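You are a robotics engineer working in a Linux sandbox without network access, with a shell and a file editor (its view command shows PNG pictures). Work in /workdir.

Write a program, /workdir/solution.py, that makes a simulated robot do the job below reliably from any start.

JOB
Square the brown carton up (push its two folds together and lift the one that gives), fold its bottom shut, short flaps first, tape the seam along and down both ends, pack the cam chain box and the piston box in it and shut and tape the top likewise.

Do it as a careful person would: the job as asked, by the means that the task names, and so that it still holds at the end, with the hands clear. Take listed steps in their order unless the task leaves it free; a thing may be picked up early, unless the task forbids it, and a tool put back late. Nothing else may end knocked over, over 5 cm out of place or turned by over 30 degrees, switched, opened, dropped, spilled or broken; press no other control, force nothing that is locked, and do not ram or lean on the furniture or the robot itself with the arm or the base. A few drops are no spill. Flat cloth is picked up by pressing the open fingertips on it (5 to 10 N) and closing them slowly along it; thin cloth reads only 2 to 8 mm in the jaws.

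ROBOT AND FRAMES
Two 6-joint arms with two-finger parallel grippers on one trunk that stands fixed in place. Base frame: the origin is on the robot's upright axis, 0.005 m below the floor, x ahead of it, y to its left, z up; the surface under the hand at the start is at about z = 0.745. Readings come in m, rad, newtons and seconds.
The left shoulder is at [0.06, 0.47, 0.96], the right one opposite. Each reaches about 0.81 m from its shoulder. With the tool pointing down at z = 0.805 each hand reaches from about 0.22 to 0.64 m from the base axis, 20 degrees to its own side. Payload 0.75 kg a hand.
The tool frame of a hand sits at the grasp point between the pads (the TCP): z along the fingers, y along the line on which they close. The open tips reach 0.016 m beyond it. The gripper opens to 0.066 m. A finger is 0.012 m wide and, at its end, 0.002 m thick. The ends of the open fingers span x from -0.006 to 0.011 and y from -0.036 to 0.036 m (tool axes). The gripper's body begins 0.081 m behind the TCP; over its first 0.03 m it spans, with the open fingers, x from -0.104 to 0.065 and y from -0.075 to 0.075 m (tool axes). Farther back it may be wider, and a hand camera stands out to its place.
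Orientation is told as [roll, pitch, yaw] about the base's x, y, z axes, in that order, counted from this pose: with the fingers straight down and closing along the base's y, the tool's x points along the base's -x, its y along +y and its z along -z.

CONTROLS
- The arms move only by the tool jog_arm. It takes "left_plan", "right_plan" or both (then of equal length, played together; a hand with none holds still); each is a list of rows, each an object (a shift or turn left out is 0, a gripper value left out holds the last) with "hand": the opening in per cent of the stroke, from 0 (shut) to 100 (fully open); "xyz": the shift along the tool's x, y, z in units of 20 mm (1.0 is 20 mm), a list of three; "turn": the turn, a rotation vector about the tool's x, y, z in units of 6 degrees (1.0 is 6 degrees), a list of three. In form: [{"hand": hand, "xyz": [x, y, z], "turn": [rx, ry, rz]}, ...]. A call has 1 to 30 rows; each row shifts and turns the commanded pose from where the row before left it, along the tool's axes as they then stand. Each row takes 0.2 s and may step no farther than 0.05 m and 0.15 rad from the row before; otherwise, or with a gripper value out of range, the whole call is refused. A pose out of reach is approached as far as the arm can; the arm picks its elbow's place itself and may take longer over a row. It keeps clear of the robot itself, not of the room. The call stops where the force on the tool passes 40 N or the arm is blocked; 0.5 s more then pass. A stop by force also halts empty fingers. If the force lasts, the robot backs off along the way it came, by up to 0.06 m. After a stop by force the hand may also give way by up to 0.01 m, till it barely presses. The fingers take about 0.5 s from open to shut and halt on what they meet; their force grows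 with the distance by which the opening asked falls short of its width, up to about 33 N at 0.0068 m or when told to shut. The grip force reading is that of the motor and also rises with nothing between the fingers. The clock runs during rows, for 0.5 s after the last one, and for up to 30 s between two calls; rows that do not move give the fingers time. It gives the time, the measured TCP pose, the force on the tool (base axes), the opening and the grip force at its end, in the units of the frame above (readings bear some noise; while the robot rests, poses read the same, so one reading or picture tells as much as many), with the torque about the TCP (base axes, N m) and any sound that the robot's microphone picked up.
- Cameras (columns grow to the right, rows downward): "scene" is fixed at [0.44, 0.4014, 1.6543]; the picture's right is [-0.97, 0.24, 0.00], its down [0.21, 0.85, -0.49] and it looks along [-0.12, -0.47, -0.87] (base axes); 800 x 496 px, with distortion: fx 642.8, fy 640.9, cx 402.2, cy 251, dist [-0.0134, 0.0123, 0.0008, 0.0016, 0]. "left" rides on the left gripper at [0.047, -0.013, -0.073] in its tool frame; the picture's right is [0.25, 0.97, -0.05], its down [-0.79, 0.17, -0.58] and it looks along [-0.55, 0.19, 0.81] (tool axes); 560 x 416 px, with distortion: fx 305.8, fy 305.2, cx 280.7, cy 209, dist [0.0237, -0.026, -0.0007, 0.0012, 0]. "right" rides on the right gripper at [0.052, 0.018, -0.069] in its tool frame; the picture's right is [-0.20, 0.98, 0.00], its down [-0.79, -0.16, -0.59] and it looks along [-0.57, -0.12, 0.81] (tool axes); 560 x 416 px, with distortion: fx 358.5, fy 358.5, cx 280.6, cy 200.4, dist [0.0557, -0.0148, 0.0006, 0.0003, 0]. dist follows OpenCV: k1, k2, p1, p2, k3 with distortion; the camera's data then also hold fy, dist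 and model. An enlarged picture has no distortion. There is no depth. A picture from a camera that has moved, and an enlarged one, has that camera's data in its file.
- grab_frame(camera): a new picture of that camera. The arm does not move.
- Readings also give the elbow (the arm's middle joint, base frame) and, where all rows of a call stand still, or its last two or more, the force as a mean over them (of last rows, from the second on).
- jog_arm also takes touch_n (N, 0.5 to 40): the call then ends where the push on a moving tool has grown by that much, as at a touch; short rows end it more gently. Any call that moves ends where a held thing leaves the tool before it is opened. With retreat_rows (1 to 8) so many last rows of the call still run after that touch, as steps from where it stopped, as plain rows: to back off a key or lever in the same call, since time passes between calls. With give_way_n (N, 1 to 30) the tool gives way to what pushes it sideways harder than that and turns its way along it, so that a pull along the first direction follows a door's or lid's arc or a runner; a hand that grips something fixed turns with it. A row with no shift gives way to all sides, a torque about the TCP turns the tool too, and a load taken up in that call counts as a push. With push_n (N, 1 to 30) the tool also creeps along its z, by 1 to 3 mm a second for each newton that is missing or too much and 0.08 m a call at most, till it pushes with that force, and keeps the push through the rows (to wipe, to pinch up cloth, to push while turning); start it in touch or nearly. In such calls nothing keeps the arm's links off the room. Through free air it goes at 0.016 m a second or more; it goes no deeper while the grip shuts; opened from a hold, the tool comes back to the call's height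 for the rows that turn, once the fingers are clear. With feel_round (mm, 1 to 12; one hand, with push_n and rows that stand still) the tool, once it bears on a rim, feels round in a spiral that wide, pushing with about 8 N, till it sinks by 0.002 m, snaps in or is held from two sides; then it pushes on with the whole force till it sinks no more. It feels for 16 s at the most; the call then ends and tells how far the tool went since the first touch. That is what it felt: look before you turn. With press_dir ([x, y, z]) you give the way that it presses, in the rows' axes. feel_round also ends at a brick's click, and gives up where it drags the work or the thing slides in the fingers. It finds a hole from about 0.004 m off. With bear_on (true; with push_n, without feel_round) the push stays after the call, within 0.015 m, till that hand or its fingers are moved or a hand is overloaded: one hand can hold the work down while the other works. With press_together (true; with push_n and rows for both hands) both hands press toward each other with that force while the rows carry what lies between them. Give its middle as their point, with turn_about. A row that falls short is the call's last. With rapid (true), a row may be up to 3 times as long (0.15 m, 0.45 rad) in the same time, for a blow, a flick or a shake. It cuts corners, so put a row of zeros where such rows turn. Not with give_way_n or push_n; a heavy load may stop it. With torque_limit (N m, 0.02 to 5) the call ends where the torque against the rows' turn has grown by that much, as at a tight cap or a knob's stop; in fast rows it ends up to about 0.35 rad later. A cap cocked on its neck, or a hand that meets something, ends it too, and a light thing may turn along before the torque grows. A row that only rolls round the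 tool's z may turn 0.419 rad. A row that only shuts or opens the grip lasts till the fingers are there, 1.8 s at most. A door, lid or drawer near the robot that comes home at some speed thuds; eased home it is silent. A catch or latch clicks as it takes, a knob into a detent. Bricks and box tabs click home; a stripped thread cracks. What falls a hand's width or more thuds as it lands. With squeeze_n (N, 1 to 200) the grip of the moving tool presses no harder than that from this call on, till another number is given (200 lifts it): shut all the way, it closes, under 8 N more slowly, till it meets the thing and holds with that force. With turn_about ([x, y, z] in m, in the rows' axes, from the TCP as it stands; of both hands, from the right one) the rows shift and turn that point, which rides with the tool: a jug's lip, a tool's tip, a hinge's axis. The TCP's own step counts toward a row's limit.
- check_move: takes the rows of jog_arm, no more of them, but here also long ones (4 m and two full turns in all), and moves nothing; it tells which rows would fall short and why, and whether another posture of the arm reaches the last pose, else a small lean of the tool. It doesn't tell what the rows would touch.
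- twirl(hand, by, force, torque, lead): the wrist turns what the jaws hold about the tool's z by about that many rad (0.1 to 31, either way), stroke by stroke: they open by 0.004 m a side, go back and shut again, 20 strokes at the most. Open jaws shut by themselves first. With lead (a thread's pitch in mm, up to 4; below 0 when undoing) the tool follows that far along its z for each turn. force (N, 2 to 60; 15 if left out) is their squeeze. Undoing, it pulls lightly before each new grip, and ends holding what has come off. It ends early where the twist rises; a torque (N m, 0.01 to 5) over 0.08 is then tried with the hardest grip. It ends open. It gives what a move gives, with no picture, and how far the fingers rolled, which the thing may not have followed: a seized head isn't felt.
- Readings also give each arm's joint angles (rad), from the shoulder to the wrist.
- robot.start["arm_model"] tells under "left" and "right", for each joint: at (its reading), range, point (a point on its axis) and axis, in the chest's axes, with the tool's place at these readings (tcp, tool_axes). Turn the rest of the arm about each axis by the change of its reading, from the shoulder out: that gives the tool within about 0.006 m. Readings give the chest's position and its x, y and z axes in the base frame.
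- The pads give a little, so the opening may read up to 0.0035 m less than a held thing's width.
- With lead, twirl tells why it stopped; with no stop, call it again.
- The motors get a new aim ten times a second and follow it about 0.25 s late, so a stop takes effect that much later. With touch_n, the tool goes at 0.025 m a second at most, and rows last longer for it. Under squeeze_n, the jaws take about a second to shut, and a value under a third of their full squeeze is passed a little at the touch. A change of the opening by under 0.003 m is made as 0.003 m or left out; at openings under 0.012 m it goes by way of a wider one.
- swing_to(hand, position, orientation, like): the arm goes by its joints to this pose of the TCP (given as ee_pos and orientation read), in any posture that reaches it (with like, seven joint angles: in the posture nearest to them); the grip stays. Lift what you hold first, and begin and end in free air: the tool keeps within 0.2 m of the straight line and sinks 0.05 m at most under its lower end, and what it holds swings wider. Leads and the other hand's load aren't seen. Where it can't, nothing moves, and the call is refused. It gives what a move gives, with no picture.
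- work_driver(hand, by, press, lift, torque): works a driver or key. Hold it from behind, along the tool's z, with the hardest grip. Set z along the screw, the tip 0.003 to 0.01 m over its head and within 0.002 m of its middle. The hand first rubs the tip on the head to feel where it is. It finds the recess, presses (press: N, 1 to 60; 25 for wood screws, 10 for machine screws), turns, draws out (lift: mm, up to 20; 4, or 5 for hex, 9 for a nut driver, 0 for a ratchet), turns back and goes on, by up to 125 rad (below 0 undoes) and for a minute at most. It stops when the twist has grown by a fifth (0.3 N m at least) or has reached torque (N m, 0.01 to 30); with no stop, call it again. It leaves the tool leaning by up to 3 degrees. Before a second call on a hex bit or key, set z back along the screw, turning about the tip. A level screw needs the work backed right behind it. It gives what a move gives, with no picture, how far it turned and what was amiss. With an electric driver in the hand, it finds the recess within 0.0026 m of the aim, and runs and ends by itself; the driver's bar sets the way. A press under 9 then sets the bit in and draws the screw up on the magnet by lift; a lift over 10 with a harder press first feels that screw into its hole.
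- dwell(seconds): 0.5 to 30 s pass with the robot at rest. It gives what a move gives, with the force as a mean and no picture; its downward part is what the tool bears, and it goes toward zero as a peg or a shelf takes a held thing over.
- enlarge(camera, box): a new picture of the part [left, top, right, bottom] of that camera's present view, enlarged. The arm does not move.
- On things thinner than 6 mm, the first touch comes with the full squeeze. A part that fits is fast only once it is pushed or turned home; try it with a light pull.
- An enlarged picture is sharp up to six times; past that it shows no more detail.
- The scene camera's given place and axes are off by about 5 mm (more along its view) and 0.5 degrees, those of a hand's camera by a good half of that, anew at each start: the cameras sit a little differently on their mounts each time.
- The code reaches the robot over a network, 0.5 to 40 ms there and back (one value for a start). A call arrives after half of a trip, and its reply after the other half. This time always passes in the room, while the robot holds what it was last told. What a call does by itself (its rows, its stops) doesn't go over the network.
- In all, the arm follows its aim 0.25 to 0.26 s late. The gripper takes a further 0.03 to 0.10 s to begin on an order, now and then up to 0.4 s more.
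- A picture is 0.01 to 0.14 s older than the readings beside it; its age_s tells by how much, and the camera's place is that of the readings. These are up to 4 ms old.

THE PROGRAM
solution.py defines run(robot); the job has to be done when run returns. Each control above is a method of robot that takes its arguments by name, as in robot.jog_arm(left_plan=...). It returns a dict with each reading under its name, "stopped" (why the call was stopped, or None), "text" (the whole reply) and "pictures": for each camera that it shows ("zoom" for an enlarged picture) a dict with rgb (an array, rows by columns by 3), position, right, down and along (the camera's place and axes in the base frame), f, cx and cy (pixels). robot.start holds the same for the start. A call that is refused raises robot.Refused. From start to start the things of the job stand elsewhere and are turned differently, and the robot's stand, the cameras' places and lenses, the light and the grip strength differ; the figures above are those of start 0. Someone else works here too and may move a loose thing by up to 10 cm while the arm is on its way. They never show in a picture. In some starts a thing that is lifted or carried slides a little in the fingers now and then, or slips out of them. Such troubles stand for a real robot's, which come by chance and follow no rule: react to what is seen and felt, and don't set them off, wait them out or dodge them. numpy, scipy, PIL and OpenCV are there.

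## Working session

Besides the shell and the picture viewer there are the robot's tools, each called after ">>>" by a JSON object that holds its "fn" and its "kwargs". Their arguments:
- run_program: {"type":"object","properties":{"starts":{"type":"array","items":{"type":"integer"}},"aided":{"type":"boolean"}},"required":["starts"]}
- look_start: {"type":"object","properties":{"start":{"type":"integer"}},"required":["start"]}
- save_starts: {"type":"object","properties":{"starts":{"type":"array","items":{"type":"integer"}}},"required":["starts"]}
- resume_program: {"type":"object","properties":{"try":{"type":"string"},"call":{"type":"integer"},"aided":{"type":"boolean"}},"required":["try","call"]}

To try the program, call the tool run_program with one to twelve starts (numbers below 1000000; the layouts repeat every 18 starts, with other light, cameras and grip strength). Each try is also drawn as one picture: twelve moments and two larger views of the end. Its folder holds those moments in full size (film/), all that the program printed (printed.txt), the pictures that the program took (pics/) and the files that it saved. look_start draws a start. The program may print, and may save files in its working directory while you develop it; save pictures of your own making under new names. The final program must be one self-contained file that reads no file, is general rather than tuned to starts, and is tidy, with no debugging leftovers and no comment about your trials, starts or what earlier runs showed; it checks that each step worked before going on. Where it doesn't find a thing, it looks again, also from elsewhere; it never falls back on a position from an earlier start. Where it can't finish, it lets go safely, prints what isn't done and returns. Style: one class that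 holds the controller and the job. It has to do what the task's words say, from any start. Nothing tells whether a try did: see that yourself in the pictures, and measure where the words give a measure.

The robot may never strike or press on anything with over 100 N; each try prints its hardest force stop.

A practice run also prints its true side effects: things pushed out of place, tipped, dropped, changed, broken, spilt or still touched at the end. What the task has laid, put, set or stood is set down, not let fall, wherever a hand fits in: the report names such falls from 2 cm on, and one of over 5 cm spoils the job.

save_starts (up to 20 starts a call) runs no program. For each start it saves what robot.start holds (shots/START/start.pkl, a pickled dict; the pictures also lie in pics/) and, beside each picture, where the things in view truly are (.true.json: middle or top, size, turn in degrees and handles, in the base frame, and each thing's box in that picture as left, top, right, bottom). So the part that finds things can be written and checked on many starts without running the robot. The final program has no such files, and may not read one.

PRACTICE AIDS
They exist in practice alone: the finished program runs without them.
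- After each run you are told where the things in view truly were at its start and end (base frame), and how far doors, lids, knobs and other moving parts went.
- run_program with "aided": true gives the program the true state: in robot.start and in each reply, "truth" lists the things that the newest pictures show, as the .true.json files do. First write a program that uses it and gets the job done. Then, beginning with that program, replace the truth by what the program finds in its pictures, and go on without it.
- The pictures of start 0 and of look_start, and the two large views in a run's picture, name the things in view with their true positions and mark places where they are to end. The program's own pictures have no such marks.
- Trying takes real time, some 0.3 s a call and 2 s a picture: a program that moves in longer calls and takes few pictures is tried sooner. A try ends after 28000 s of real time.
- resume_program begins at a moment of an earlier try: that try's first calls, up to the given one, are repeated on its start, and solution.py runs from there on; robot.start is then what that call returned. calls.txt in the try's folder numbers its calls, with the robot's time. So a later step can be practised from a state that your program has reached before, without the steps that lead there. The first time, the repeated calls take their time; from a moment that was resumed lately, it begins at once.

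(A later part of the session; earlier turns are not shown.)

```bash
cd /workdir && cat parts/30_job.py
```

```text
    # ------------------------------------------------------------------------------ the boxes
    def box_grasp(self, block, leans):
        """The left hand's way down to a box, leaning along it by one of these angles, or None."""
        middle, rotation, half = block
        tcp = level(middle) + (self.table + half[2] + 0.009) * Z
        outward = rotation[:, 0] * np.sign(rotation[:, 0] @ (tcp - SHOULDER["left"]))
        rotations = [frame(toward(-Z, along, lean), -along) for lean in leans for along in (outward, -outward)]
        return self.best_way("left", [[(tcp - 0.09 * rotation[:, 2], rotation), (tcp, rotation)] for rotation in rotations])

    def is_at_hand(self, block):
        return norm(level(block[0] - SHOULDER["left"])) < 0.6 and self.box_grasp(block, (18,)) is not None

    def pick_box(self, name, leans):
        self.find(name)
        way = self.box_grasp(self.blocks[name], leans)
        if way is None:
            raise RuntimeError(f"the {name} is out of reach")
        self.travel("left", way, grip=100)
        half = self.blocks[name][2]
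        self.move_to("left", shifted(way[1], (half[2] + 0.014) * way[1][1][:, 2] / way[1][1][2, 2]))
        self.confirm(name, ["left"])
        self.ease_down("left", way[1])
        self.grip("left", 0, squeeze=10)
        if abs(self.opening("left") - 2 * half[1]) > 0.008:
            self.grip("left", 100)
            raise RuntimeError(f"the fingers missed the {name}")
        self.carried["left"] = name, self.blocks.pop(name), way
        self.held["left"] = np.array([[x, 0, 0.009, norm(half[1:])] for x in (-0.03, 0, 0.03)])
        self.move_to("left", way[0])
        return half

    def release(self, hand, block=None):
        """Opens the fingers; what they held is now at this block, or else about where it was taken."""
        name, origin, _ = self.carried.pop(hand)
        self.blocks[name], self.held[hand], self.load[hand] = block or origin, np.zeros((0, 4)), (0, np.zeros(3))
        self.grip(hand, 100)

    def work_room(self):
        """The blocks that the flat carton passes through, and those that the left hand needs beside the carton."""
        middle, rotation, half = self.blocks["carton"]
        place = self.open_place() + self.table * Z
        passage = [(*pose, half + vec(0.012, 0.012, 0.1)) for pose in between((middle, rotation), (place, rot(-Z * 90 * DEG)), 5)]
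        return passage + [(place + (0.5 + low) * Z, np.eye(3), vec(ahead, aside, 0.5)) for ahead, aside, low in
                          ((0.155, 0.225, 0), (0.06, 0.37, 0), (0.075, 0.48, 0.042), (0.16, 0.38, 0.058))]

    def is_aside(self, block):
        """Whether a box is out of the way and within easy reach."""
        return all(distance(outline(block), room) > 0 for room in self.work_room()) and self.is_at_hand(block)

    def parkings(self, name, *others):
        """The best blocks for a box that is set aside, clear of these other things; the roomiest first."""
        here, _, half = self.blocks[name]
        near = [outline(self.blocks[other]) for other in ("carton", "leaflet", *others) if other in self.blocks]
        points, options = level(np.vstack([self.taken.data, *near])) + self.table * Z, []
        askew = -50, -30, -12, 12, 30, 50  # a box in line with the arm could straighten the wrist
        for x, y, turn in itertools.product(np.arange(0.34, 0.63, 0.015), np.arange(0.09, 0.6, 0.015), askew):
            middle = vec(x, y, here[2])
            pose = middle, rot(Z * (heading(middle - SHOULDER["left"]) + turn * DEG))
            room = distance(points, (*pose, half + FINGER_ROOM))
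            if room > 0.008:
                options.append((min(room, 0.035) - 0.02 * norm(middle - here), pose))
        blocks = ((*pose, half) for _, pose in sorted(options, key=lambda option: -option[0])
                  if all(self.is_aside((*shifted(pose, 0.008 * error), half)) for error in (X, -X, Y, -Y)))
        return list(itertools.islice(blocks, 80))

    def parking(self, name):
        """The best block for a box that is set aside, if possible one that leaves another for the other box."""
        other = next(box for box in BOXES if box != name)
        mine = self.parkings(name, other)
        if not mine:
            raise RuntimeError(f"there is no room for the {name}")
        theirs = self.parkings(other) if other in self.blocks and not self.is_aside(self.blocks[other]) else []
        ranks = sorted(itertools.product(range(len(mine)), range(len(theirs))), key=norm)
        return next((mine[i] for i, j in ranks if distance(outline(mine[i]), (*theirs[j][:2], theirs[j][2] + FINGER_ROOM)) > 0.015), mine[0])

    def park_box(self, name):
        middle, rotation, _ = self.parking(name)
        half = self.pick_box(name, (18, 0, 30, 42))
        lean = np.arccos(-self.aim("left")[1][2, 2]) / DEG
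        down = level(middle) + (self.table + half[2] + 0.009) * Z, frame(toward(-Z, rotation[:, 0], lean), -rotation[:, 0])
        self.travel("left", [shifted(down, 0.1 * Z), down])
        self.move_to("left", shifted(down, 0.07 * Z))
        self.ease_down("left", down)
        self.release("left", (down[0] - 0.009 * Z, rotation, half))
        self.move_by("left", 0.1 * Z)

    def is_over_carton(self, point):
        return (abs((point - self.middle) @ np.c_[self.u, self.v]) < (HALF_LENGTH, HALF_WIDTH)).all()

    def is_packed(self, name):
        """Whether a patch of the box's colour stands out from the carton's floor."""
        floor = np.array([level(self.middle) + along * self.u + across * self.v + (self.table + 0.035) * Z
                          for along in np.linspace(-0.11, 0.11, 45) for across in np.linspace(-0.075, 0.075, 31)])
        for aside in (0, 0.04, -0.04):
            for view in self.look("left", self.middle - 0.1 * self.u + aside * self.v + 0.36 * Z, self.middle):
                pixels = project(view, floor)[0]
                clear = lookup(view.clear, pixels) > 0
                if clear.mean() > 0.6:
                    red, green, blue = np.log(lookup(cv2.blur(view.rgb, (3, 3)), pixels[clear]) + 6.0).T
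                    hue, contrast = (blue - red, 0.85) if BOXES[name][1] == "blue" else (red - 2 * green + blue, 0.3)
                    return np.percentile(hue, 98) - np.median(hue) > contrast
        raise RuntimeError("the carton's floor is not to be seen")

    def lay_in(self, name, lean):
        """Lays a box along one side of the carton's floor, clear of where the short flaps swing.

        The gripper's body is nearly as wide as the carton, so it stays in the middle and the hand leans.
        """
        self.rest("right")
        self.look("right", self.middle + 0.3 * self.u - 0.15 * self.v + 0.32 * Z, self.middle)
        half = self.pick_box(name, (18,))
        rotation = rot(lean * DEG * self.u) @ frame(toward(-Z, self.u, 18), -self.u)
        height = 0.008 + (half[2] + 0.009) * np.cos(lean * DEG) + half[1] * abs(np.sin(lean * DEG))
        down = level(self.middle) + 0.0955 * (rotation[:, 2] @ self.v) * self.v + (self.table + height) * Z, rotation
        way = [(down[0] + 0.21 * Z - 0.02 * self.u, rot(-22 * DEG * self.v) @ rotation), shifted(down, 0.06 * Z - 0.005 * self.u), down]
        self.travel("left", way)
        self.confirm("carton", ["right"])
        self.move_to("left", *way[1:], step=0.01)
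        self.release("left")
        self.move_to("left", *way[1::-1], step=0.012)
        self.find("carton")

    def pack(self, name, lean):
        if not self.is_packed(name):
            self.lay_in(name, lean)
            if not self.is_packed(name):
                raise RuntimeError(f"the {name} is not in the carton")
        self.packed.add(name)
        del self.blocks[name]

    # ------------------------------------------------------------------------------ squaring up
    def open_place(self):
        """Where the flat carton is opened: both hands reach its folds there, and the gun is not in their way."""
        middle, rotation, half = self.gun_home
        return vec(self.bench_x, np.clip(middle[1] + abs(rotation[1]) @ half + 0.36, -0.075, -0.01), 0)

    def floor(self):
        """The middle of the wall that the lying carton rests on."""
        return level(self.middle) - SHORT_WALL / 2 * np.cos(self.corner * DEG) * self.u + self.table * Z

    def drag_way(self, hand, press, shift, turn):
        """The hand's way that shifts and turns the flat carton by pressing on this point of it, or None."""
        points = [self.middle + shift * t + rot(Z * turn * t * t) @ press for t in np.linspace(0, 1, 7)]
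        points = [points[0] + 0.06 * Z, *points, points[-1] + 0.06 * Z]
        outward = [rot(Z * aside * DEG) @ unit(level(points[0] - SHOULDER[hand])) for aside in (0, 30, -30)]
        return self.best_way(hand, [[tip_at(point, frame(toward(-Z, way, lean), -way)) for point in points] for lean in (15, 30, 45) for way in outward])

    def drag_flat(self):
        """Slides the flat carton under the fingertips to where both hands can reach its folds."""
        shift, turn = self.open_place() - level(self.middle), wrap(-90 * DEG - heading(self.u))
        presses = {"left": -0.18 * self.u - 0.04 * self.v, "right": 0.085 * self.u + 0.006 * Z}
        for press in presses.values():  # the hands keep off the deck
            press += np.clip(0.32 - self.middle[0] - press[0], 0, 0.12 - press @ self.v) * self.v
        ways = {hand: self.drag_way(hand, presses[hand], shift, turn) for hand in HANDS}
        reach = 0.68 if norm(shift) > 0.05 else 0.72
        if not all(ways[hand] and norm(level(ways[hand][0][0] - SHOULDER[hand])) < reach for hand in HANDS):
            # The nearer hand first brings it within the other's reach.
            hand, shift, turn = "left" if self.middle[1] > 0 else "right", 0.6 * shift, 0
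            ways = {hand: self.drag_way(hand, 0.003 * Z, shift, turn)}
        if not all(ways.values()):
            raise RuntimeError("the carton is out of reach")
        for hand, way in ways.items():
            self.travel(hand, way, grip=0)
        self.confirm("carton", HANDS)
        self.move({hand: [shifted(way[1], 0.008 * Z)] for hand, way in ways.items()}, step=0.008)
        self.press_down(ways, 0.003)
        for hand, way in ways.items():
            felt = (self.pose(hand)[0] - way[1][0]) * Z
            way[:-1] = [pressing(self.base[hand], shifted(pose, felt), -6 * Z) for pose in way[1:-1]]
        self.move(ways, step=0.008)
        self.place_carton(self.middle + shift, rot(Z * turn) @ self.u)
        self.find("carton")

    def open_folds(self):
        """Pushes the two folds together and lifts the right one along its arc till the walls stand upright."""
        floor, u, v, start = self.floor(), self.u, self.v, self.corner
        rotation = {hand: frame(toward(-Z, SIDE[hand] * u, 45), -v) for hand in HANDS}
        raised = dict.fromkeys(HANDS, 0)  # by how much a hand must aim higher to meet its fold

        def at_fold(hand, push, angle=start, height=0):
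            diagonal = LONG_WALL * u + SHORT_WALL * toward(u, Z, angle)
            point = push * u + 0.004 * Z if hand == "left" else diagonal - push * unit(diagonal) + 0.005 * Z
            return tip_at(floor - LONG_WALL / 2 * u + point + (height + raised[hand]) * Z, rotation[hand])

        for hand in HANDS:
            self.travel(hand, [at_fold(hand, -0.022, height=0.07), at_fold(hand, -0.022, 2), at_fold(hand, 0.01, 90)], grip=0)
        self.confirm("carton", HANDS)
        self.doubts = [("lying", corner, self.folds) for corner in (2, 25, 55, 90, 120)]
        self.move({hand: [at_fold(hand, -0.022)] for hand in HANDS}, step=0.008)
        if start < 5:  # the folds are only a few millimetres high, so each hand feels for the table first
            self.press_down(HANDS, 0.003)
            wanted = {hand: self.tip(hand)[2] + {"left": 0.003, "right": 0.009}[hand] for hand in HANDS}
            raised = {hand: self.tip(hand)[2] - self.table - 0.0015 for hand in HANDS}
            for push in (-0.022, -0.016, -0.01, -0.005):
                self.move({hand: [at_fold(hand, push)] for hand in HANDS}, step=0.003)
                raised = {hand: raised[hand] + 0.6 * (wanted[hand] - self.tip(hand)[2]) for hand in HANDS}
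        self.move({"left": [at_fold("left", 0.005)], "right": [at_fold("right", 0)]}, step=0.004)
        push = 0.006
        for angle in start + vec(0, 0, 1, 2, 3, 5, 8, 12, 18, 25, 32):  # pushes hard, but short of the arms' force stop
            self.move_to("right", at_fold("right", push, angle), step=0.004)
            if abs(norm(self.tip("right") - self.tip("left") - LONG_WALL * u) - SHORT_WALL + 0.002) > 0.011:
                self.move_to("right", *[at_fold("right", 0, back) for back in np.linspace(angle, start, 3)], step=0.005)
                self.move({hand: [at_fold(hand, -0.03)] for hand in HANDS}, step=0.005)
                raise RuntimeError("the folds do not give")
            spare = 28 - max(map(self.force, HANDS))
            push = min(push + np.clip(spare / 2000, -0.004, 0.005), np.interp(angle, (10, 30), (0.028, 0.015)))
        self.move_to("right", *[at_fold("right", 0.01, angle) for angle in np.linspace(start + 32, 90, 5)[1:]], step=0.008)
        self.corner = 90
        self.place_carton(floor, u)

    def set_creases(self):
        """Leans the walls well past upright, so that they do not spring back flat."""
        floor, u, v = self.floor(), self.u, self.v

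        def on_top(angle, press):
            return tip_at(floor - 0.06 * u + SHORT_WALL * toward(u, Z, angle) + (0.007 - press) * Z, frame(toward(-Z, u, 37), -v))

        self.move_by("left", 0.05 * Z - 0.04 * u)
        self.travel("left", [on_top(94, -0.04), on_top(94, 0), on_top(130, 0)])
        self.move_to("left", on_top(94, 0.005), step=0.008)
        self.move_by("right", -0.06 * self.aim("right")[1][:, 2], step=0.01)
        self.move_to("left", *[on_top(angle, 0.004) for angle in (105, 115, 123, 130)], step=0.008)
        self.dwell(3)
        self.move_to("left", *[on_top(angle, 0.003) for angle in (123, 115, 105, 92)], step=0.008)
        self.move_by("left", 0.05 * Z, step=0.008)
        self.corner = 97

    def square_up(self):
        self.open_folds()
        self.set_creases()
        self.find("carton")

    # ------------------------------------------------------------------------------ turning the carton
    def work_place(self):
        """Where the carton is shut, and its heading: askew, so that each hand has a side and an end to itself."""
        return vec(self.bench_x, np.interp(self.bench_x, BENCH_X, (-0.088, -0.072)), 0), np.interp(self.bench_x, BENCH_X, (-50.5, -47)) * DEG

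    def turn_place(self):
        return vec(self.bench_x + 0.015, 0, 0), -90 * DEG

    def is_at(self, place, yaw, slack):
        return norm(level(self.middle - place)) < slack and abs(wrap(heading(self.u) - yaw)) * HALF_LENGTH < slack

    def clamp_and_move(self, clamp, stations, force):
< truncated lines 245-349 >
...ntimeError("the long flaps are not down")

    # ------------------------------------------------------------------------------ tape
    def gun_rotation(self, ahead, lean):
        """The hand's rotation with the gun nose down, its handle leaning so many degrees ahead."""
        return frame(np.cross(Z, ahead), toward(-Z, -ahead, lean)) @ self.gun_in_hand[1].T

    def gun_way(self, block):
        """The hand's way from the lying gun's handle till it stands on its nose; lifted level it would turn in the jaws."""
        middle, axes, _ = block
        tcp = middle + axes @ GUN_GRIP
        aside = unit(level(tcp - SHOULDER["right"])) * (8 * DEG + self.offset["right"][3])  # spares the forearm's stop
        grasp = tcp, rot(aside) @ axes @ GUN_IN_TOOL
        inside = (rot(Y * (aside @ axes[:, 1])) @ GUN_IN_TOOL).T
        self.gun_in_hand = -inside @ GUN_GRIP, inside
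        toe = inside @ (GUN_TOE - GUN_GRIP)
        pivot = level(tcp + grasp[1] @ toe) + (self.table + 0.002) * Z
        upright = pivot, self.gun_rotation(rot(Z * 130 * DEG) @ unit(level(pivot - SHOULDER["right"])), 35)
        return [grasp] + [(pivot - rotation @ toe, rotation) for _, rotation in between(grasp, upright, 10)]

    def take_gun(self):
        self.find("gun", hands=("right",))
        way_home, way = self.gun_way(self.gun_home), self.gun_way(self.blocks["gun"])
        inside = self.gun_in_hand[1]
        self.travel("right", [shifted(way[0], 0.08 * Z), *way], grip=80, wrist=-1)
        self.move_to("right", shifted(way[0], 0.043 * Z))
        self.confirm("gun", ["right"])
        self.ease_down("right", way[0])
        self.grip("right", 0)
        if abs(self.opening("right") - 2 * HANDLE_HALF[1]) > 0.005:
            self.grip("right", 100)
            raise RuntimeError("the fingers missed the gun's handle")
        del self.blocks["gun"]
        self.carried["right"] = "gun", self.gun_home, way_home
        self.move_to("right", *way[1:])
        self.load["right"] = 0.26, inside @ (0.02 * X - GUN_GRIP)
        cover = [(ROLL, 0.06), (ROLLER, 0.03), (vec(0.09, -0.03, 0), 0.035), (GUN_GRIP - 0.05 * X, 0.025), (GUN_GRIP - 0.09 * X, 0.025)]
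        self.held["right"] = np.array([[*inside @ (place - GUN_GRIP), radius] for place, radius in cover])
        self.move_by("right", 0.08 * Z)

    def put_gun_back(self):
        way = self.carried["right"][2][::-1]
        self.travel("right", [shifted(way[0], 0.08 * Z), *way], wrist=-1)
        self.move_to("right", way[0], step=0.01)
        self.load["right"] = 0, np.zeros(3)
        self.move_to("right", *way[1:])
        self.release("right")
        self.move_by("right", 0.08 * Z)

    def roller_in_hand(self):
        return self.gun_in_hand[0] + self.gun_in_hand[1] @ ROLLER

    def rolling(self, along, down, facing, lean, force=0, gap=0):
        """The pose with the gun's roller pressing with this force on the carton's outline along the seam.

        The point lies so far along u from the middle and down from the lid. The surface there faces so many
        degrees from up toward -u, the way that the gun goes.
        """
        normal, point, inside = toward(Z, -self.u, facing), self.roller_in_hand(), self.gun_in_hand[1]
        # If the gun has swerved away from the wrist, the hand makes up for only a part, lest the arm straighten.
        rotation = self.gun_rotation(-self.u, lean) @ rot(-Y * 0.6 * max(inside[2, 0], 0))
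        if facing == 90 and lean > 50:  # the wrist is drawn in to spare the shoulder and, low down, lifted clear of the deck
            rotation = rot(-self.u * np.interp(self.middle[2], (0.783, 0.825), (12, 0)) * DEG) @ rotation @ rot(-Y * 3 * DEG)
        gap += ROLLER_RADIUS + 0.5 * TAPE_HALF * abs(normal @ rotation @ inside[:, 2])
        roller = self.middle + along * self.u + (HALF_HEIGHT - down) * Z + gap * normal
        return pressing(self.base["right"], (roller - rotation @ point, rotation), -force * normal, point)

    def dab(self, place, force):
        """Presses the roller on an end, at a place as rolling takes it, and gives how far down it landed.

        The dab slants downward, since friction then helps the grip. By its miss the next one's aim is corrected.
        """
        along, down, facing, lean = place
        self.sounds = ""
        self.move_to("right", shifted(self.rolling(along, down - 0.006, facing, lean, gap=0.006), -self.miss),
                     shifted(self.rolling(*place, force), -self.miss), step=0.004, turn=0.03)
        self.find_grip()
        position, rotation = self.pose("right")
        miss = position + rotation @ self.roller_in_hand() - self.middle - (HALF_HEIGHT - down) * Z
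        self.move_to("right", shifted(self.rolling(*place, gap=0.008), -self.miss), step=0.006)
        self.miss = np.clip(self.miss + 0.5 * (miss - (miss @ self.u) * self.u), -0.015, 0.015)
        return down - miss[2]

    def dab_end(self, side, lean):
        """Sticks the tape on the far end (side 1) from below or on the near end (-1) from above. Tells whether any stuck.

        Each place is dabbed ever harder till the tape is heard, except by the edge, where it may lie already.
        """
        self.miss, least, most, stuck = -0.005 * Z, 3.5, 7.5, []
        for down in (0.051, 0.031, 0.012)[::side]:
            for force in np.arange(least, most, 0.5)[:None if down > 0.02 else 1]:
                if any(abs(depth - down) < 0.0075 for depth in stuck):
                    break
                depth = self.dab((side * HALF_LENGTH, min(down, 0.049), -side * 90, lean), force)
                if "rip" in self.sounds:
                    least, most, stuck = force, force + 2, stuck + [depth]
        return bool(stuck)

    def roll_on(self, *places):
        """Rolls the tape on along the lid, and presses again where it is not heard to run off."""
        for along in places:
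            self.sounds = ""
            for force in (5, 6, 7, 8):
                self.move_to("right", self.rolling(along, 0, 0, 8, force), step=0.004)
                if "rip" in self.sounds:
                    break
                self.move_to("right", self.rolling(along, 0, 0, 8, gap=0.006), step=0.004)
                self.find_grip()
            else:
                raise RuntimeError("the tape does not stick to the lid")

    def tape_seam(self):
        """Runs the tape up the far end, along the seam and down the near end, and cuts it there."""
        u, v, end, rolling = self.u, self.v, HALF_LENGTH, self.rolling
        # On the ends the gun lies as flat as the room allows: the grip can then press it hardest.
        far, near = np.interp(self.bench_x, BENCH_X, (-40, -56)), np.interp(self.middle[2], (0.783, 0.83), (64, 73))
        self.travel("right", [rolling(end, 0, -60, -30, gap=0.04), rolling(end, 0.04, -90, far, gap=0.012), rolling(0, 0, 0, 0),
                              rolling(-end, 0.04, 90, near, gap=0.012)], wrist=-1)
        self.find_grip()
        self.move_to("right", rolling(end, 0.025, -90, far, gap=0.015), step=0.012)
        if not self.dab_end(1, far):
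            raise RuntimeError("the tape does not stick to the far end")
        self.move_to("right", rolling(end, 0, -55, -28, gap=0.012), rolling(end, 0, -20, 0, gap=0.014), step=0.008)
        self.find_grip()
        self.move_to("right", rolling(end - 0.012, 0, 0, 8, gap=0.006), rolling(end - 0.012, 0, 0, 8, 5), step=0.004, turn=0.03)
        self.find_grip()
        self.roll_on(0.078, 0.044, 0.012)
        beside = frame(0.55 * u - 0.55 * v - 0.63 * Z, -Z)
        self.move_by("left", 0.05 * Z)
        self.move_to("left", shifted(self.aim("left"), 0.11 * v - 0.02 * u), self.on_lid(-0.04, 0.12, 0.035, beside), grip=0)
        self.roll_on(-0.022, -0.055)
        hold = self.on_lid(0.04, 0.058, 0, beside)
        self.move_to("left", shifted(hold, 0.025 * Z))
        self.move_to("left", hold, pressing(self.base["left"], hold, -11 * Z), step=0.006)
        self.roll_on(-0.085, 0.009 - end)
        self.move_to("right", rolling(0.01 - end, 0, 0, 10, gap=0.006), rolling(-end, 0, 30, 35, gap=0.014),
                     rolling(-end, 0, 60, near - 4, gap=0.014), step=0.008)
        self.find_grip()
        self.dab_end(-1, near)
        self.sounds = ""
        self.move_to("right", rolling(-end, 0.03, 90, 42, gap=0.008), step=0.008, turn=0.03)
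        for lean in range(39, 23, -3):
            self.find_grip()
            self.move_to("right", rolling(-end, 0.038, 90, lean, 3), step=0.004, turn=0.03)
            if "snap" in self.sounds:
                break
        self.move_to("right", rolling(-end, 0.035, 90, lean, gap=0.025), rolling(-end, 0, 70, 30, gap=0.06), step=0.008)
        self.move_to("left", hold, shifted(hold, 0.035 * Z), step=0.012)

    def shut_and_tape(self):
        self.fold_long_flaps()
        self.take_gun()
        self.tape_seam()
        if not self.attempt(self.put_gun_back):
            self.clear_hands()
        views = self.find("carton")
        for hand in HANDS:
            end = self.middle - SIDE[hand] * HALF_LENGTH * self.u + 0.04 * Z
            views += self.look(hand, end - 0.15 * SIDE[hand] * self.u - 0.04 * self.v + 0.24 * Z, end)
        if (self.tape_shows(views) < 0.1).any():
            raise RuntimeError("the tape does not run all along the seam and down both ends")
        self.taped.add(self.posture)
        self.folds[0] = 90
        self.place_carton(self.middle, self.u)

    # ------------------------------------------------------------------------------ the job
    def stages(self):
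        """The job's stages in their order, each a list of steps: its preparations and last its aim.

        A step is what it is called, whether it is done, and what does it.
        """
        def placing(place, slack):
            return "placing the carton", lambda: self.is_at(*place(), slack), lambda: self.shift_carton(*place())

        def turning(what, posture):
            return what, lambda: self.posture == posture, lambda: self.quarter_turn(posture)

        def parking(name):
            return f"setting the {name} aside", lambda: self.is_aside(self.blocks[name]), lambda: self.park_box(name)

        def packing(name, lean):
            yield f"fetching the {name}", lambda: self.is_at_hand(self.blocks[name]), lambda: self.park_box(name)
            yield f"packing the {name}", lambda: name in self.packed, lambda: self.pack(name, lean)

        def folding(side):
            return f"folding the {side}'s short flaps", lambda: self.folds[0, 1::2].min() > 82, self.fold_short_flaps

        def taping(side):
            return f"shutting and taping the {side}", lambda: side + " up" in self.taped, self.shut_and_tape

        flat = "placing the flat carton", lambda: self.corner > 5 or self.is_at(self.open_place(), -90 * DEG, 0.02), self.drag_flat
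        return [[("finding the things", lambda: self.bench_x is not None, self.survey)],
                [parking("piston box"), parking("cam chain box"), flat, ("squaring the carton up", lambda: self.corner > 70, self.square_up)],
                [turning("standing it bottom up", "bottom up")],
                [folding("bottom")],
                [folding("bottom"), placing(self.work_place, 0.012), taping("bottom")],
                [placing(self.turn_place, 0.025), turning("laying it on its side", "lying")],
                [turning("standing it top up", "top up")],
                [placing(self.work_place, 0.009), *packing("cam chain box", 20)],
                [placing(self.work_place, 0.015), *packing("piston box", -16)],
                [folding("top")],
                [folding("top"), placing(self.work_place, 0.015), taping("top")]]

    def withdraw(self, hand):
        """Backs the hand off the carton or whatever else it is close to."""
        for _ in range(3):
            position, rotation = self.aim(hand)
            if not self.load[hand][0] or (position - self.middle) @ self.u > -HALF_LENGTH:
                break
            upright = self.gun_rotation(-self.u, 25)  # lifted as it lies at the near end, the gun would overstretch the arm
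            position = position + (rotation - upright) @ self.roller_in_hand() + 0.015 * (Z - self.u)
            if self.attempt(self.move_to, hand, (position, upright), step=0.008, turn=0.05):
                break
        position, rotation = self.aim(hand)
        inside = self.posture != "lying" and self.is_over_carton(position)
        back = 0.04 * Z if inside else 0.02 * unit(level(position - self.middle)) if hand in self.carried else -0.035 * rotation[:, 2]
        for shift in (back, *[0.04 * Z] * 5):
            balls = self.arm_balls(hand, self.goal[hand])
            if min(block_distance(balls, block).min() for block in self.blocks.values()) > 0.02 or not self.attempt(self.move_by, hand, shift):
                return

    def set_down(self, hand):
        """Puts what the hand holds back where it was taken."""
        name, _, way = self.carried[hand]
        if self.opening(hand) < 0.01:
            self.release(hand)
        elif name == "gun":
            self.put_gun_back()
        else:
            self.travel(hand, way)
            self.move_to(hand, way[1], step=0.012)
            self.release(hand)
            self.move_to(hand, way[0])

    def clear_hands(self):
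        """Leaves the hands empty and out of the way."""
        self.dwell(1)
        self.anchor()
        if self.middle is not None:
            self.withdraw("right")
            self.withdraw("left")
        for hand in ("left", "right") * 2:
            if hand not in self.carried or self.attempt(self.set_down, hand):
                self.attempt(self.rest, hand)

    def attempt(self, action, *arguments, **options):
        """Runs an action and tells whether it went through."""
        try:
            action(*arguments, **options)
        except (RuntimeError, self.robot.Refused) as trouble:
            print(f"Trouble: {trouble}.")
            return False
        return True

    def work_through(self, steps):
        """Does a stage, starting again from what is seen after any trouble. Tells whether its aim was reached."""
        tries, reached = [0] * len(steps), steps[-1][1]
        while not reached() and tries[-1] < TRIES and not self.carried:
            due = next(k for k, (_, done, _) in enumerate(steps) if tries[k] < TRIES and not done())
            tries[due] += 1
            if not self.attempt(steps[due][2]):
                self.clear_hands()
                if self.bench_x is not None and not any(self.attempt(self.find, "carton") for _ in range(2)):
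                    return False
        return reached()

    def run(self):
        left_over = [steps[-1][0] for steps in itertools.dropwhile(self.work_through, self.stages())]
        self.clear_hands()
        print("Not done: " + "; ".join(left_over) + "." if left_over else "The carton is packed and taped.")


def run(robot):
    CartonPacker(robot).run()
```

```bash
cd /workdir && sed -n 243,352p parts/30_job.py
```

```text
    def clamp_and_move(self, clamp, stations, force):
        """Takes the carton's ends between the open hands, which squares it, goes through the stations and lets go.

        clamp(hand, station) gives the pose in which the hand touches its end and the way that it presses.
        """
        ways = {}
        for hand in ("right", "left"):
            touches = [clamp(hand, station) for station in stations]
            (first, inward), (last, back) = touches[0], touches[-1]
            ways[hand] = [shifted(first, 0.03 * Z - 0.035 * inward), shifted(first, -0.02 * inward), first,
                          *[pressing(self.base[hand], pose, force * direction) for pose, direction in touches],
                          last, shifted(last, -0.012 * back), shifted(last, 0.045 * Z - 0.035 * back)]
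            self.travel(hand, ways[hand], grip=100)
        self.confirm("carton", HANDS)
        self.move({hand: way[1:4] for hand, way in ways.items()}, step=0.005)
        self.move({hand: way[4:-3] for hand, way in ways.items()}, step=0.008, turn=0.08)
        self.move({hand: way[-3:] for hand, way in ways.items()}, step=0.006)

    def shift_carton(self, place, yaw):
        """Slides the carton to this place and heading, with two opposite corners caught between the open fingers."""

        def clamp(hand, station):
            share, lift = station
            axes = rot(Z * (heading(self.u) + share * wrap(yaw - heading(self.u))))
            inward, aside = SIDE[hand] * axes[:, 0], SIDE[hand] * axes[:, 1]
            corner = self.middle + share * level(place - self.middle) - HALF_LENGTH * inward + HALF_WIDTH * aside
            rotation = frame(toward(toward(inward, aside, -25), -Z, 36), -Z)
            return tip_at(corner + 0.011 * inward - 0.028 * aside + (0.03 + lift) * Z, rotation), toward(inward, aside, -25)

        self.clamp_and_move(clamp, [(0, 0), *[(share, 0.006) for share in np.linspace(0, 1, 7)], (1, 0)], force=4)
        self.place_carton(place, rot(Z * yaw) @ X)
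        self.find("carton")

    def quarter_turn(self, posture):
        """Rolls the carton about its length between the open hands: what faced the robot comes to face up."""
        rolls = (0, 90) if posture == "lying" else (-90, 0)  # the hands are level when the carton stands
        held = {"bottom up": vec(0, 0, 0.008), "lying": vec(0, -0.008, -0.01), "top up": vec(0, -0.028, 0.008)}[posture]
        place, yaw = self.turn_place()
        end = place + (self.table + MIDDLE_HEIGHT[posture]) * Z

        def clamp(hand, station):
            share, lifted = station
            axes = rot(Z * (heading(self.u) + share * wrap(yaw - heading(self.u))))
            point = self.middle + share * (end - self.middle) + axes @ rot(-X * share * 90 * DEG) @ held
            point = level(point) + (self.table + 0.2) * Z if lifted else point
            inward, roll = SIDE[hand] * axes[:, 0], np.interp(share, (0, 1), rolls)
            return tip_at(point - inward * HALF_LENGTH, rot(-axes[:, 0] * roll * DEG) @ frame(toward(inward, -Z, 6), -Z)), inward

        turned = posture, 90, self.folds[::-1] if posture == "lying" else self.folds
        self.doubts = [self.carton_state(), turned]
        self.clamp_and_move(clamp, [(0, False), *[(share, True) for share in np.linspace(0, 1, 10)], (1, False)], force=8)
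        self.posture, self.corner, self.folds = self.doubts.pop()
        self.place_carton(end, rot(Z * yaw) @ X)
        self.find("carton")

    # ------------------------------------------------------------------------------ flaps
    def on_flap(self, inward, hinge, angle, radius, rotation):
        """The pose with the fingertips on the outside of a flap that is folded by this angle."""
        return tip_at(self.middle + hinge + radius * toward(Z, inward, angle) + 0.003 * toward(-inward, Z, angle), rotation)

    def on_lid(self, along, across, height, rotation):
        return tip_at(self.middle + along * self.u + across * self.v + (HALF_HEIGHT + height) * Z, rotation)

    def fold_short_flaps(self):
        """Folds both at once, so that the pushes cancel, and far past level, since card springs back."""

        def push(hand, angle, radius=0.05):
            inward = SIDE[hand] * self.u
            rotation = frame(toward(inward, -Z, np.interp(angle, (0, 150), (60, 78))), -self.u)
            return self.on_flap(inward, 0.047 * Z - 0.1215 * inward, angle, radius, rotation)

        ways = {hand: [push(hand, -30, 0.06)] + [push(hand, angle) for angle in np.linspace(0, 150, 12)] for hand in HANDS}
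        for hand in HANDS:
            self.travel(hand, ways[hand], grip=100)
        self.confirm("carton", HANDS)
        self.doubts = [self.carton_state(), (self.posture, self.corner, np.array([(0, 45, 0, 45), self.folds[1]]))]
        self.folds[0, 1::2] = 88
        self.move(ways, step=0.007)
        self.dwell(25)
        self.move({hand: way[-2:5:-1] + [shifted(way[6], 0.07 * Z), shifted(way[6], 0.1 * Z + 0.06 * level(SHOULDER[hand] - self.middle))]
                   for hand, way in ways.items()}, step=0.01)
        self.find("carton")

    def fold_long_flaps(self):
        """Folds both at once and leaves the left hand holding them down, a finger on each."""
        u, v = self.u, self.v
        rotation = {"left": frame(0.45 * u - 0.5 * v - 0.75 * Z, -Z), "right": frame(toward(v, -Z, 38), -Z)}
        along = {"left": -0.01, "right": 0.005}
        ways = {hand: [self.on_flap(-SIDE[hand] * v, 0.05 * Z + SIDE[hand] * 0.087 * v + along[hand] * u, angle, 0.06, rotation[hand])
                       for angle in (-35, *np.linspace(-10, 91, 8))] for hand in HANDS}
        self.travel("left", ways["left"], grip=0)
        self.travel("right", ways["right"], grip=100)
        self.confirm("carton", HANDS)
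        self.move(ways, step=0.007)
        self.dwell(25)
        astride = frame(toward(-Z, toward(u, -v, 25), 45), -Z)
        self.move_to("left", *ways["left"][-2:3:-1], step=0.01)
        self.move_to("left", self.on_lid(-0.085, 0.04, 0.09, astride))
        self.move_to("left", self.on_lid(-0.085, 0.015, 0.075, astride), grip=100, step=0.005)
        self.move_to("left", self.on_lid(-0.085, 0, 0.03, astride), self.on_lid(-0.085, 0, -0.018, astride), step=0.006)
        self.move_by("right", 0.05 * Z - 0.03 * v + 0.02 * u)
        self.folds[0] = 90
        self.place_carton(self.middle, u)
        views = self.look("right", self.middle + 0.2 * u - 0.16 * v + 0.3 * Z, self.middle) + [self.snap("left"), self.snap("scene")]
        if not self.note("carton", views) or self.folds[0, ::2].min() < 80:
            raise RuntimeError("the long flaps are not down")

    # ------------------------------------------------------------------------------ tape
    def gun_rotation(self, ahead, lean):
```

```bash
cd /workdir && cat parts/00_head.py
```

```text
"""Squares up a flat carton, shuts and tapes its bottom, packs two boxes and shuts and tapes its top.

Lengths are in metres. A pose is a pair (position, rotation matrix) in the base frame. The carton's
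level axes are u (along its seam, toward the robot's right) and v (across it, away from the robot).
A step that fails raises RuntimeError.
"""
import functools
import itertools
from types import SimpleNamespace

import cv2
import numpy as np
from scipy import sparse
from scipy.spatial import KDTree
from scipy.spatial.transform import Rotation

X, Y, Z = np.eye(3)
DEG = np.pi / 180
ORIGIN = np.zeros(3), np.eye(3)

# The robot
HANDS = ("left", "right")
SIDE = {"left": 1, "right": -1}
OTHER = {"left": "right", "right": "left"}
SHOULDER = {hand: np.array([0.06, 0.47 * SIDE[hand], 0.96]) for hand in HANDS}
DRAWN_BASE = {hand: (SHOULDER[hand], np.eye(3)) for hand in HANDS}  # as the readings have it
JOINT_SIGN = {"left": np.array([-1, 1, 1, -1, 1, -1]), "right": np.ones(6)}
JOINT_LOW = np.array([-3.054, -1.815, 0.035, -3.054, -1.8326, -3.054])
JOINT_HIGH = np.array([3.054, 1.2217, 3.1067, 3.054, 2.199, 3.054])
UPPER_ARM = np.array([0.0595, 0, 0.3])
FOREARM = 0.3
WRIST_TO_TCP = 0.1997
EASY_REACH = 0.55  # from the shoulder to the wrist
JOINT_FRICTION = np.array([3.6, 10.8, 5.9, 3.5, 4.8, 5]) * 1e-3  # rad by which an unloaded joint stops short
LOAD_FRICTION = 0.2  # the share of its load that a joint loses to friction
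JOINT_SAG = np.array([0, 3.5, 1.95, 9.7, 5.7, 8.6]) * 1e-3  # rad per N m of the arm's own weight
JOINT_STIFFNESS = np.array([123, 135, 200, 30, 68, 25])  # N m per rad
TOOL_DOWN = np.diag([-1.0, 1, -1])
FINGERTIP = np.array([0.003, 0, 0.016])
FINGER_ROOM = np.array([0, 0.02, 0.1])  # what the open fingers need round a box
FINGER_CORNERS = np.array([(-5, -1, 18), (10, -1, 18), (-5, 4, 18), (10, 4, 18),
                           (-31, -2, -56), (29, -2, -56), (-31, 20, -56), (29, 20, -56)]) * 1e-3
DECK = (np.array([0, 0, 0.81]), np.eye(3), np.array([0.185, 0.6, 0.025]))

# What the self-calibration expects: the spread of the joints' offsets, of their play, of the arms' bases and the cameras' mounts
OFFSET_SPREAD = np.array([15, 12, 8, 50, 15, 30]) * 1e-3
PLAY_SPREAD = np.array([1, 1, 1.5, 3, 2, 3]) * 1e-3
BASE_SPREAD = np.repeat((0.0015, 0.004), 3)
MOUNT_SPREAD = {"left": (0.003, 0.005), "right": (0.003, 0.005), "scene": (0.01, 0.01)}
SURVEY = {  # a camera's place, its roll in degrees and the sign of the wrist's bend: postures that tell the offsets apart
    "left": [(0.4, 0.1, 1.05, -90, 1), (0.2, 0.1, 0.95, 180, 1), (0.4, 0, 1.15, 90, 1), (0.2, 0.4, 1.05, 90, 1),
             (0.3, 0.3, 1.05, 90, 1), (0.3, 0.3, 1.05, -90, -1), (0.3, 0.3, 1.3, -90, -1)],
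    "right": [(0.2, 0.1, 1.05, -90, 1), (0.4, -0.3, 1.15, 180, 1), (0.4, -0.4, 1.05, 180, 1), (0.2, -0.6, 0.95, 180, 1),
              (0.4, -0.4, 1.15, 0, 1), (0.2, 0.1, 1.05, -90, -1), (0.4, -0.4, 1.15, 0, -1)]}

TRIES = 4  # of each stage of the job
FOUND = 0.5  # the share of a thing's outline that must lie on edges in the pictures

# The carton, measured from the middle of its walls
HALF_LENGTH, HALF_WIDTH, HALF_HEIGHT = 0.1235, 0.0885, 0.0535
LONG_WALL, SHORT_WALL, FLAP = 0.24, 0.17, 0.086
CARD, FLAP_REACH = 0.0035, 0.137
HINGES = 0.0505, 0.047  # of the long flaps and of the short ones
BENCH_X = 0.34, 0.395  # how far ahead of the robot it is shut, at least and at most
OUTERMOST = np.array([  # for each of the two: how far the carton and the hands reach out from there, and how high
    [(156, -422, 151), (190, -350, 120), (212, -300, 78), (145, -270, 0), (145, 0, 0), (145, 190, 0), (193, 193, 137)],
    [(188, -409, 93), (287, -367, 187), (231, -279, 50), (145, -270, 0), (145, 0, 0), (145, 190, 0), (193, 193, 137)]]) * 1e-3
MIDDLE_HEIGHT = {"lying": HALF_WIDTH, "bottom up": FLAP_REACH, "top up": HALF_HEIGHT}

# The tape gun, in its own axes: x from the handle to the nose, z up from the plate that it lies on
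GUN_HALF = np.array([0.1535, 0.0625, 0.029])
GUN_GRIP = np.array([-0.048, -0.0175, -0.003])
GUN_TOE = np.array([0.146, -0.058, -0.029])
GUN_IN_TOOL = np.diag([1.0, -1, -1])
ROLL = np.array([0.0365, 0.009, 0])
ROLLER = np.array([0.1412, -0.0505, 0])
ROLL_RADIUS, HUB_RADIUS, ROLLER_RADIUS, TAPE_HALF = 0.054, 0.0377, 0.012, 0.024
HANDLE, HANDLE_HALF = np.array([-0.088, -0.0175, -0.001]), np.array([0.0655, 0.011, 0.017])

# The other things: the boxes' sizes and colours, and the half sizes of the leaflet's face and how far it leans back
BOXES = {"cam chain box": (np.array([0.106, 0.05, 0.027]), "red"), "piston box": (np.array([0.072, 0.052, 0.05]), "blue")}
LEAFLET_HALF, LEAFLET_LEAN = np.array([0.001, 0.21, 0.15]), 30
CLUTTER_HEIGHT = 0.07  # of whatever else is seen to stand on the table


# ---------------------------------------------------------------------------------- geometry
def vec(*values):
    return np.array(values, float)


def norm(a):
    return np.linalg.norm(a, axis=-1)


def unit(a):
    return a / np.linalg.norm(a, axis=-1, keepdims=True)


def rot(vector):
    """The rotation matrix of a rotation vector."""
    return cv2.Rodrigues(np.asarray(vector, float))[0]


def rotvec(matrix):
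    return Rotation.from_matrix(matrix).as_rotvec()


def wrap(angle):
    return (angle + np.pi) % (2 * np.pi) - np.pi


def level(a):
    return a * vec(1, 1, 0)


def heading(a):
    return np.arctan2(a[1], a[0])


def toward(a, b, degrees):
    """The direction a, turned by so many degrees toward the direction b at right angles to it."""
    return a * np.cos(degrees * DEG) + b * np.sin(degrees * DEG)


def frame(z, x):
    """The rotation with this z axis whose x axis is nearest to x."""
    z = unit(z)
    y = unit(np.cross(z, x))
    return np.column_stack([np.cross(y, z), y, z])


def tip_at(point, rotation):
    """The tool pose that has the fingertips at this point."""
    return point - rotation @ FINGERTIP, rotation


def composed(outer, inner):
    """A pose that is given in the axes of another, in the axes in which that one is given."""
    return outer[0] + outer[1] @ inner[0], outer[1] @ inner[1]


def nudged(pose, change):
    """The pose after a shift along its own axes and a turn about them, given as six numbers."""
    return composed(pose, (change[:3], rot(change[3:6])))


def shifted(pose, shift):
    return pose[0] + shift, pose[1]


def between(a, b, count):
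    """So many evenly spaced poses after a, the last one being b."""
    turn = rotvec(b[1] @ a[1].T)
    return [(a[0] + (b[0] - a[0]) * t, rot(turn * t) @ a[1]) for t in np.arange(1, count + 1) / count]


def steps_between(a, b, step, turn):
    return int(max(norm(b[0] - a[0]) / step, norm(rotvec(b[1] @ a[1].T)) / turn) - 1e-6) + 1


def block_distance(balls, block):
    """How far each ball (x, y, z, radius) is from a block (middle, rotation, half sizes)."""
    middle, rotation, half = block
    out = abs((balls[:, :3] - middle) @ rotation) - half
    return norm(np.maximum(out, 0)) + np.minimum(out.max(1), 0) - balls[:, 3]


def distance(points, block):
    """How far the nearest of the points is from a block."""
    return block_distance(np.c_[points, np.zeros(len(points))], block).min()


# ---------------------------------------------------------------------------------- arm model
def chain(base, q):
    """The tool's pose, and a point and the axis of every joint, for an arm whose shoulder has the pose base."""
    shoulder, turn = base[0], base[1] @ rot(Z * q[0])
    upper = turn @ rot(Y * q[1])
    elbow = shoulder + upper @ UPPER_ARM
    fore = upper @ rot(Y * q[2])
    wrist = elbow + FOREARM * fore[:, 2]
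    rolled = fore @ rot(Z * q[3])
    tool = rolled @ rot(Y * q[4]) @ rot(Z * q[5])
    points = np.array([shoulder, shoulder, elbow, wrist, wrist, wrist])
    axes = np.array([turn[:, 2], turn[:, 1], turn[:, 1], fore[:, 2], rolled[:, 1], tool[:, 2]])
    return (wrist + WRIST_TO_TCP * tool[:, 2], tool), points, axes


def forward(base, q):
    return chain(base, q)[0]


def jacobian(base, q):
    (tcp, _), points, axes = chain(base, q)
    return np.hstack([np.cross(axes, tcp - points), axes]).T


def inverse(base, pose):
    """The joint angles that give this pose with the elbow up: one set for each way of the wrist."""
    wrist = (pose[0] - WRIST_TO_TCP * pose[1][:, 2] - base[0]) @ base[1]
    upper, crook = norm(UPPER_ARM), np.arctan2(UPPER_ARM[0], UPPER_ARM[2])
    cosine = (wrist @ wrist - upper ** 2 - FOREARM ** 2) / (2 * upper * FOREARM)
    if abs(cosine) > 0.99:
        return []
    bend = np.arccos(cosine)
    q1, q3 = heading(wrist), bend + crook
    q2 = np.arctan2(norm(wrist[:2]), wrist[2]) - np.arctan2(FOREARM * np.sin(bend), upper + FOREARM * cosine) - crook
    rest = (base[1] @ rot(Z * q1) @ rot(Y * (q2 + q3))).T @ pose[1]
    q4, q5, q6 = heading(rest[:, 2]), np.arccos(np.clip(rest[2, 2], -1, 1)), np.arctan2(rest[2, 1], -rest[2, 0])
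    return [vec(q1, q2, q3, q4, q5, q6), vec(q1, q2, q3, wrap(q4 + np.pi), -q5, wrap(q6 + np.pi))]


def weight_torque(base, q):
    """The torque that the arm's own weight puts on each joint."""
    (_, tool), points, axes = chain(base, q)
    shoulder, elbow, wrist = points[1:4]
    masses = vec(0, 0.8, 0.32, 0.41, 0.115, 0.6)
    places = np.array([shoulder, shoulder + 0.69 * (elbow - shoulder), elbow + 0.35 * (wrist - elbow),
                       elbow + 0.84 * (wrist - elbow), wrist + 0.047 * tool[:, 2], wrist + tool @ vec(-0.025, 0, 0.11)])
    moments = np.array([masses[j:] @ (places[j:] - points[j]) for j in range(6)])
    return (axes * np.cross(moments, -9.81 * Z)).sum(1)


def pressing(base, pose, force, point=FINGERTIP):
    """The aim with which the soft arm, held at this pose, presses with this force at a point of the tool."""
    give = np.zeros(6)
    for q in inverse(base, pose)[:1]:
        slope = jacobian(base, q)
        give = slope @ (slope.T @ np.r_[force, np.cross(pose[1] @ point, force)] / JOINT_STIFFNESS)
    return pose[0] + give[:3], rot(give[3:]) @ pose[1]


def gripper_balls(opening):
    """Balls (x, y, z, radius) in the tool's axes that cover the gripper and its cameras."""
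    finger = [(-0.001, 0.001, 0.014, 0.002), (0.007, 0.001, 0.014, 0.002), (-0.003, 0.002, 0.003, 0.005),
              (0.007, 0.002, 0.003, 0.005), (-0.007, 0.004, -0.012, 0.007), (0.008, 0.004, -0.012, 0.007),
              (-0.013, 0.006, -0.03, 0.009), (0.011, 0.006, -0.03, 0.009), (-0.019, 0.009, -0.052, 0.012),
              (0.017, 0.009, -0.052, 0.012), (0, 0.009, -0.07, 0.02)]
    balls = [(x, side * (opening / 2 + y), z, r) for side in (-1, 1) for x, y, z, r in finger]
    balls += [(x, y, -0.096, 0.016) for x in (-0.008, 0.008) for y in np.linspace(-0.062, 0.062, 7)]
    balls += [(-0.02, 0, -0.108, 0.031), (-0.094, 0, -0.112, 0.031), (-0.06, 0, -0.125, 0.016),
              (0.05, -0.012, -0.071, 0.016), (0.05, 0.012, -0.071, 0.016), (0, 0, -0.15, 0.032), (0, 0, -0.2, 0.04)]
    return np.array(balls)
```

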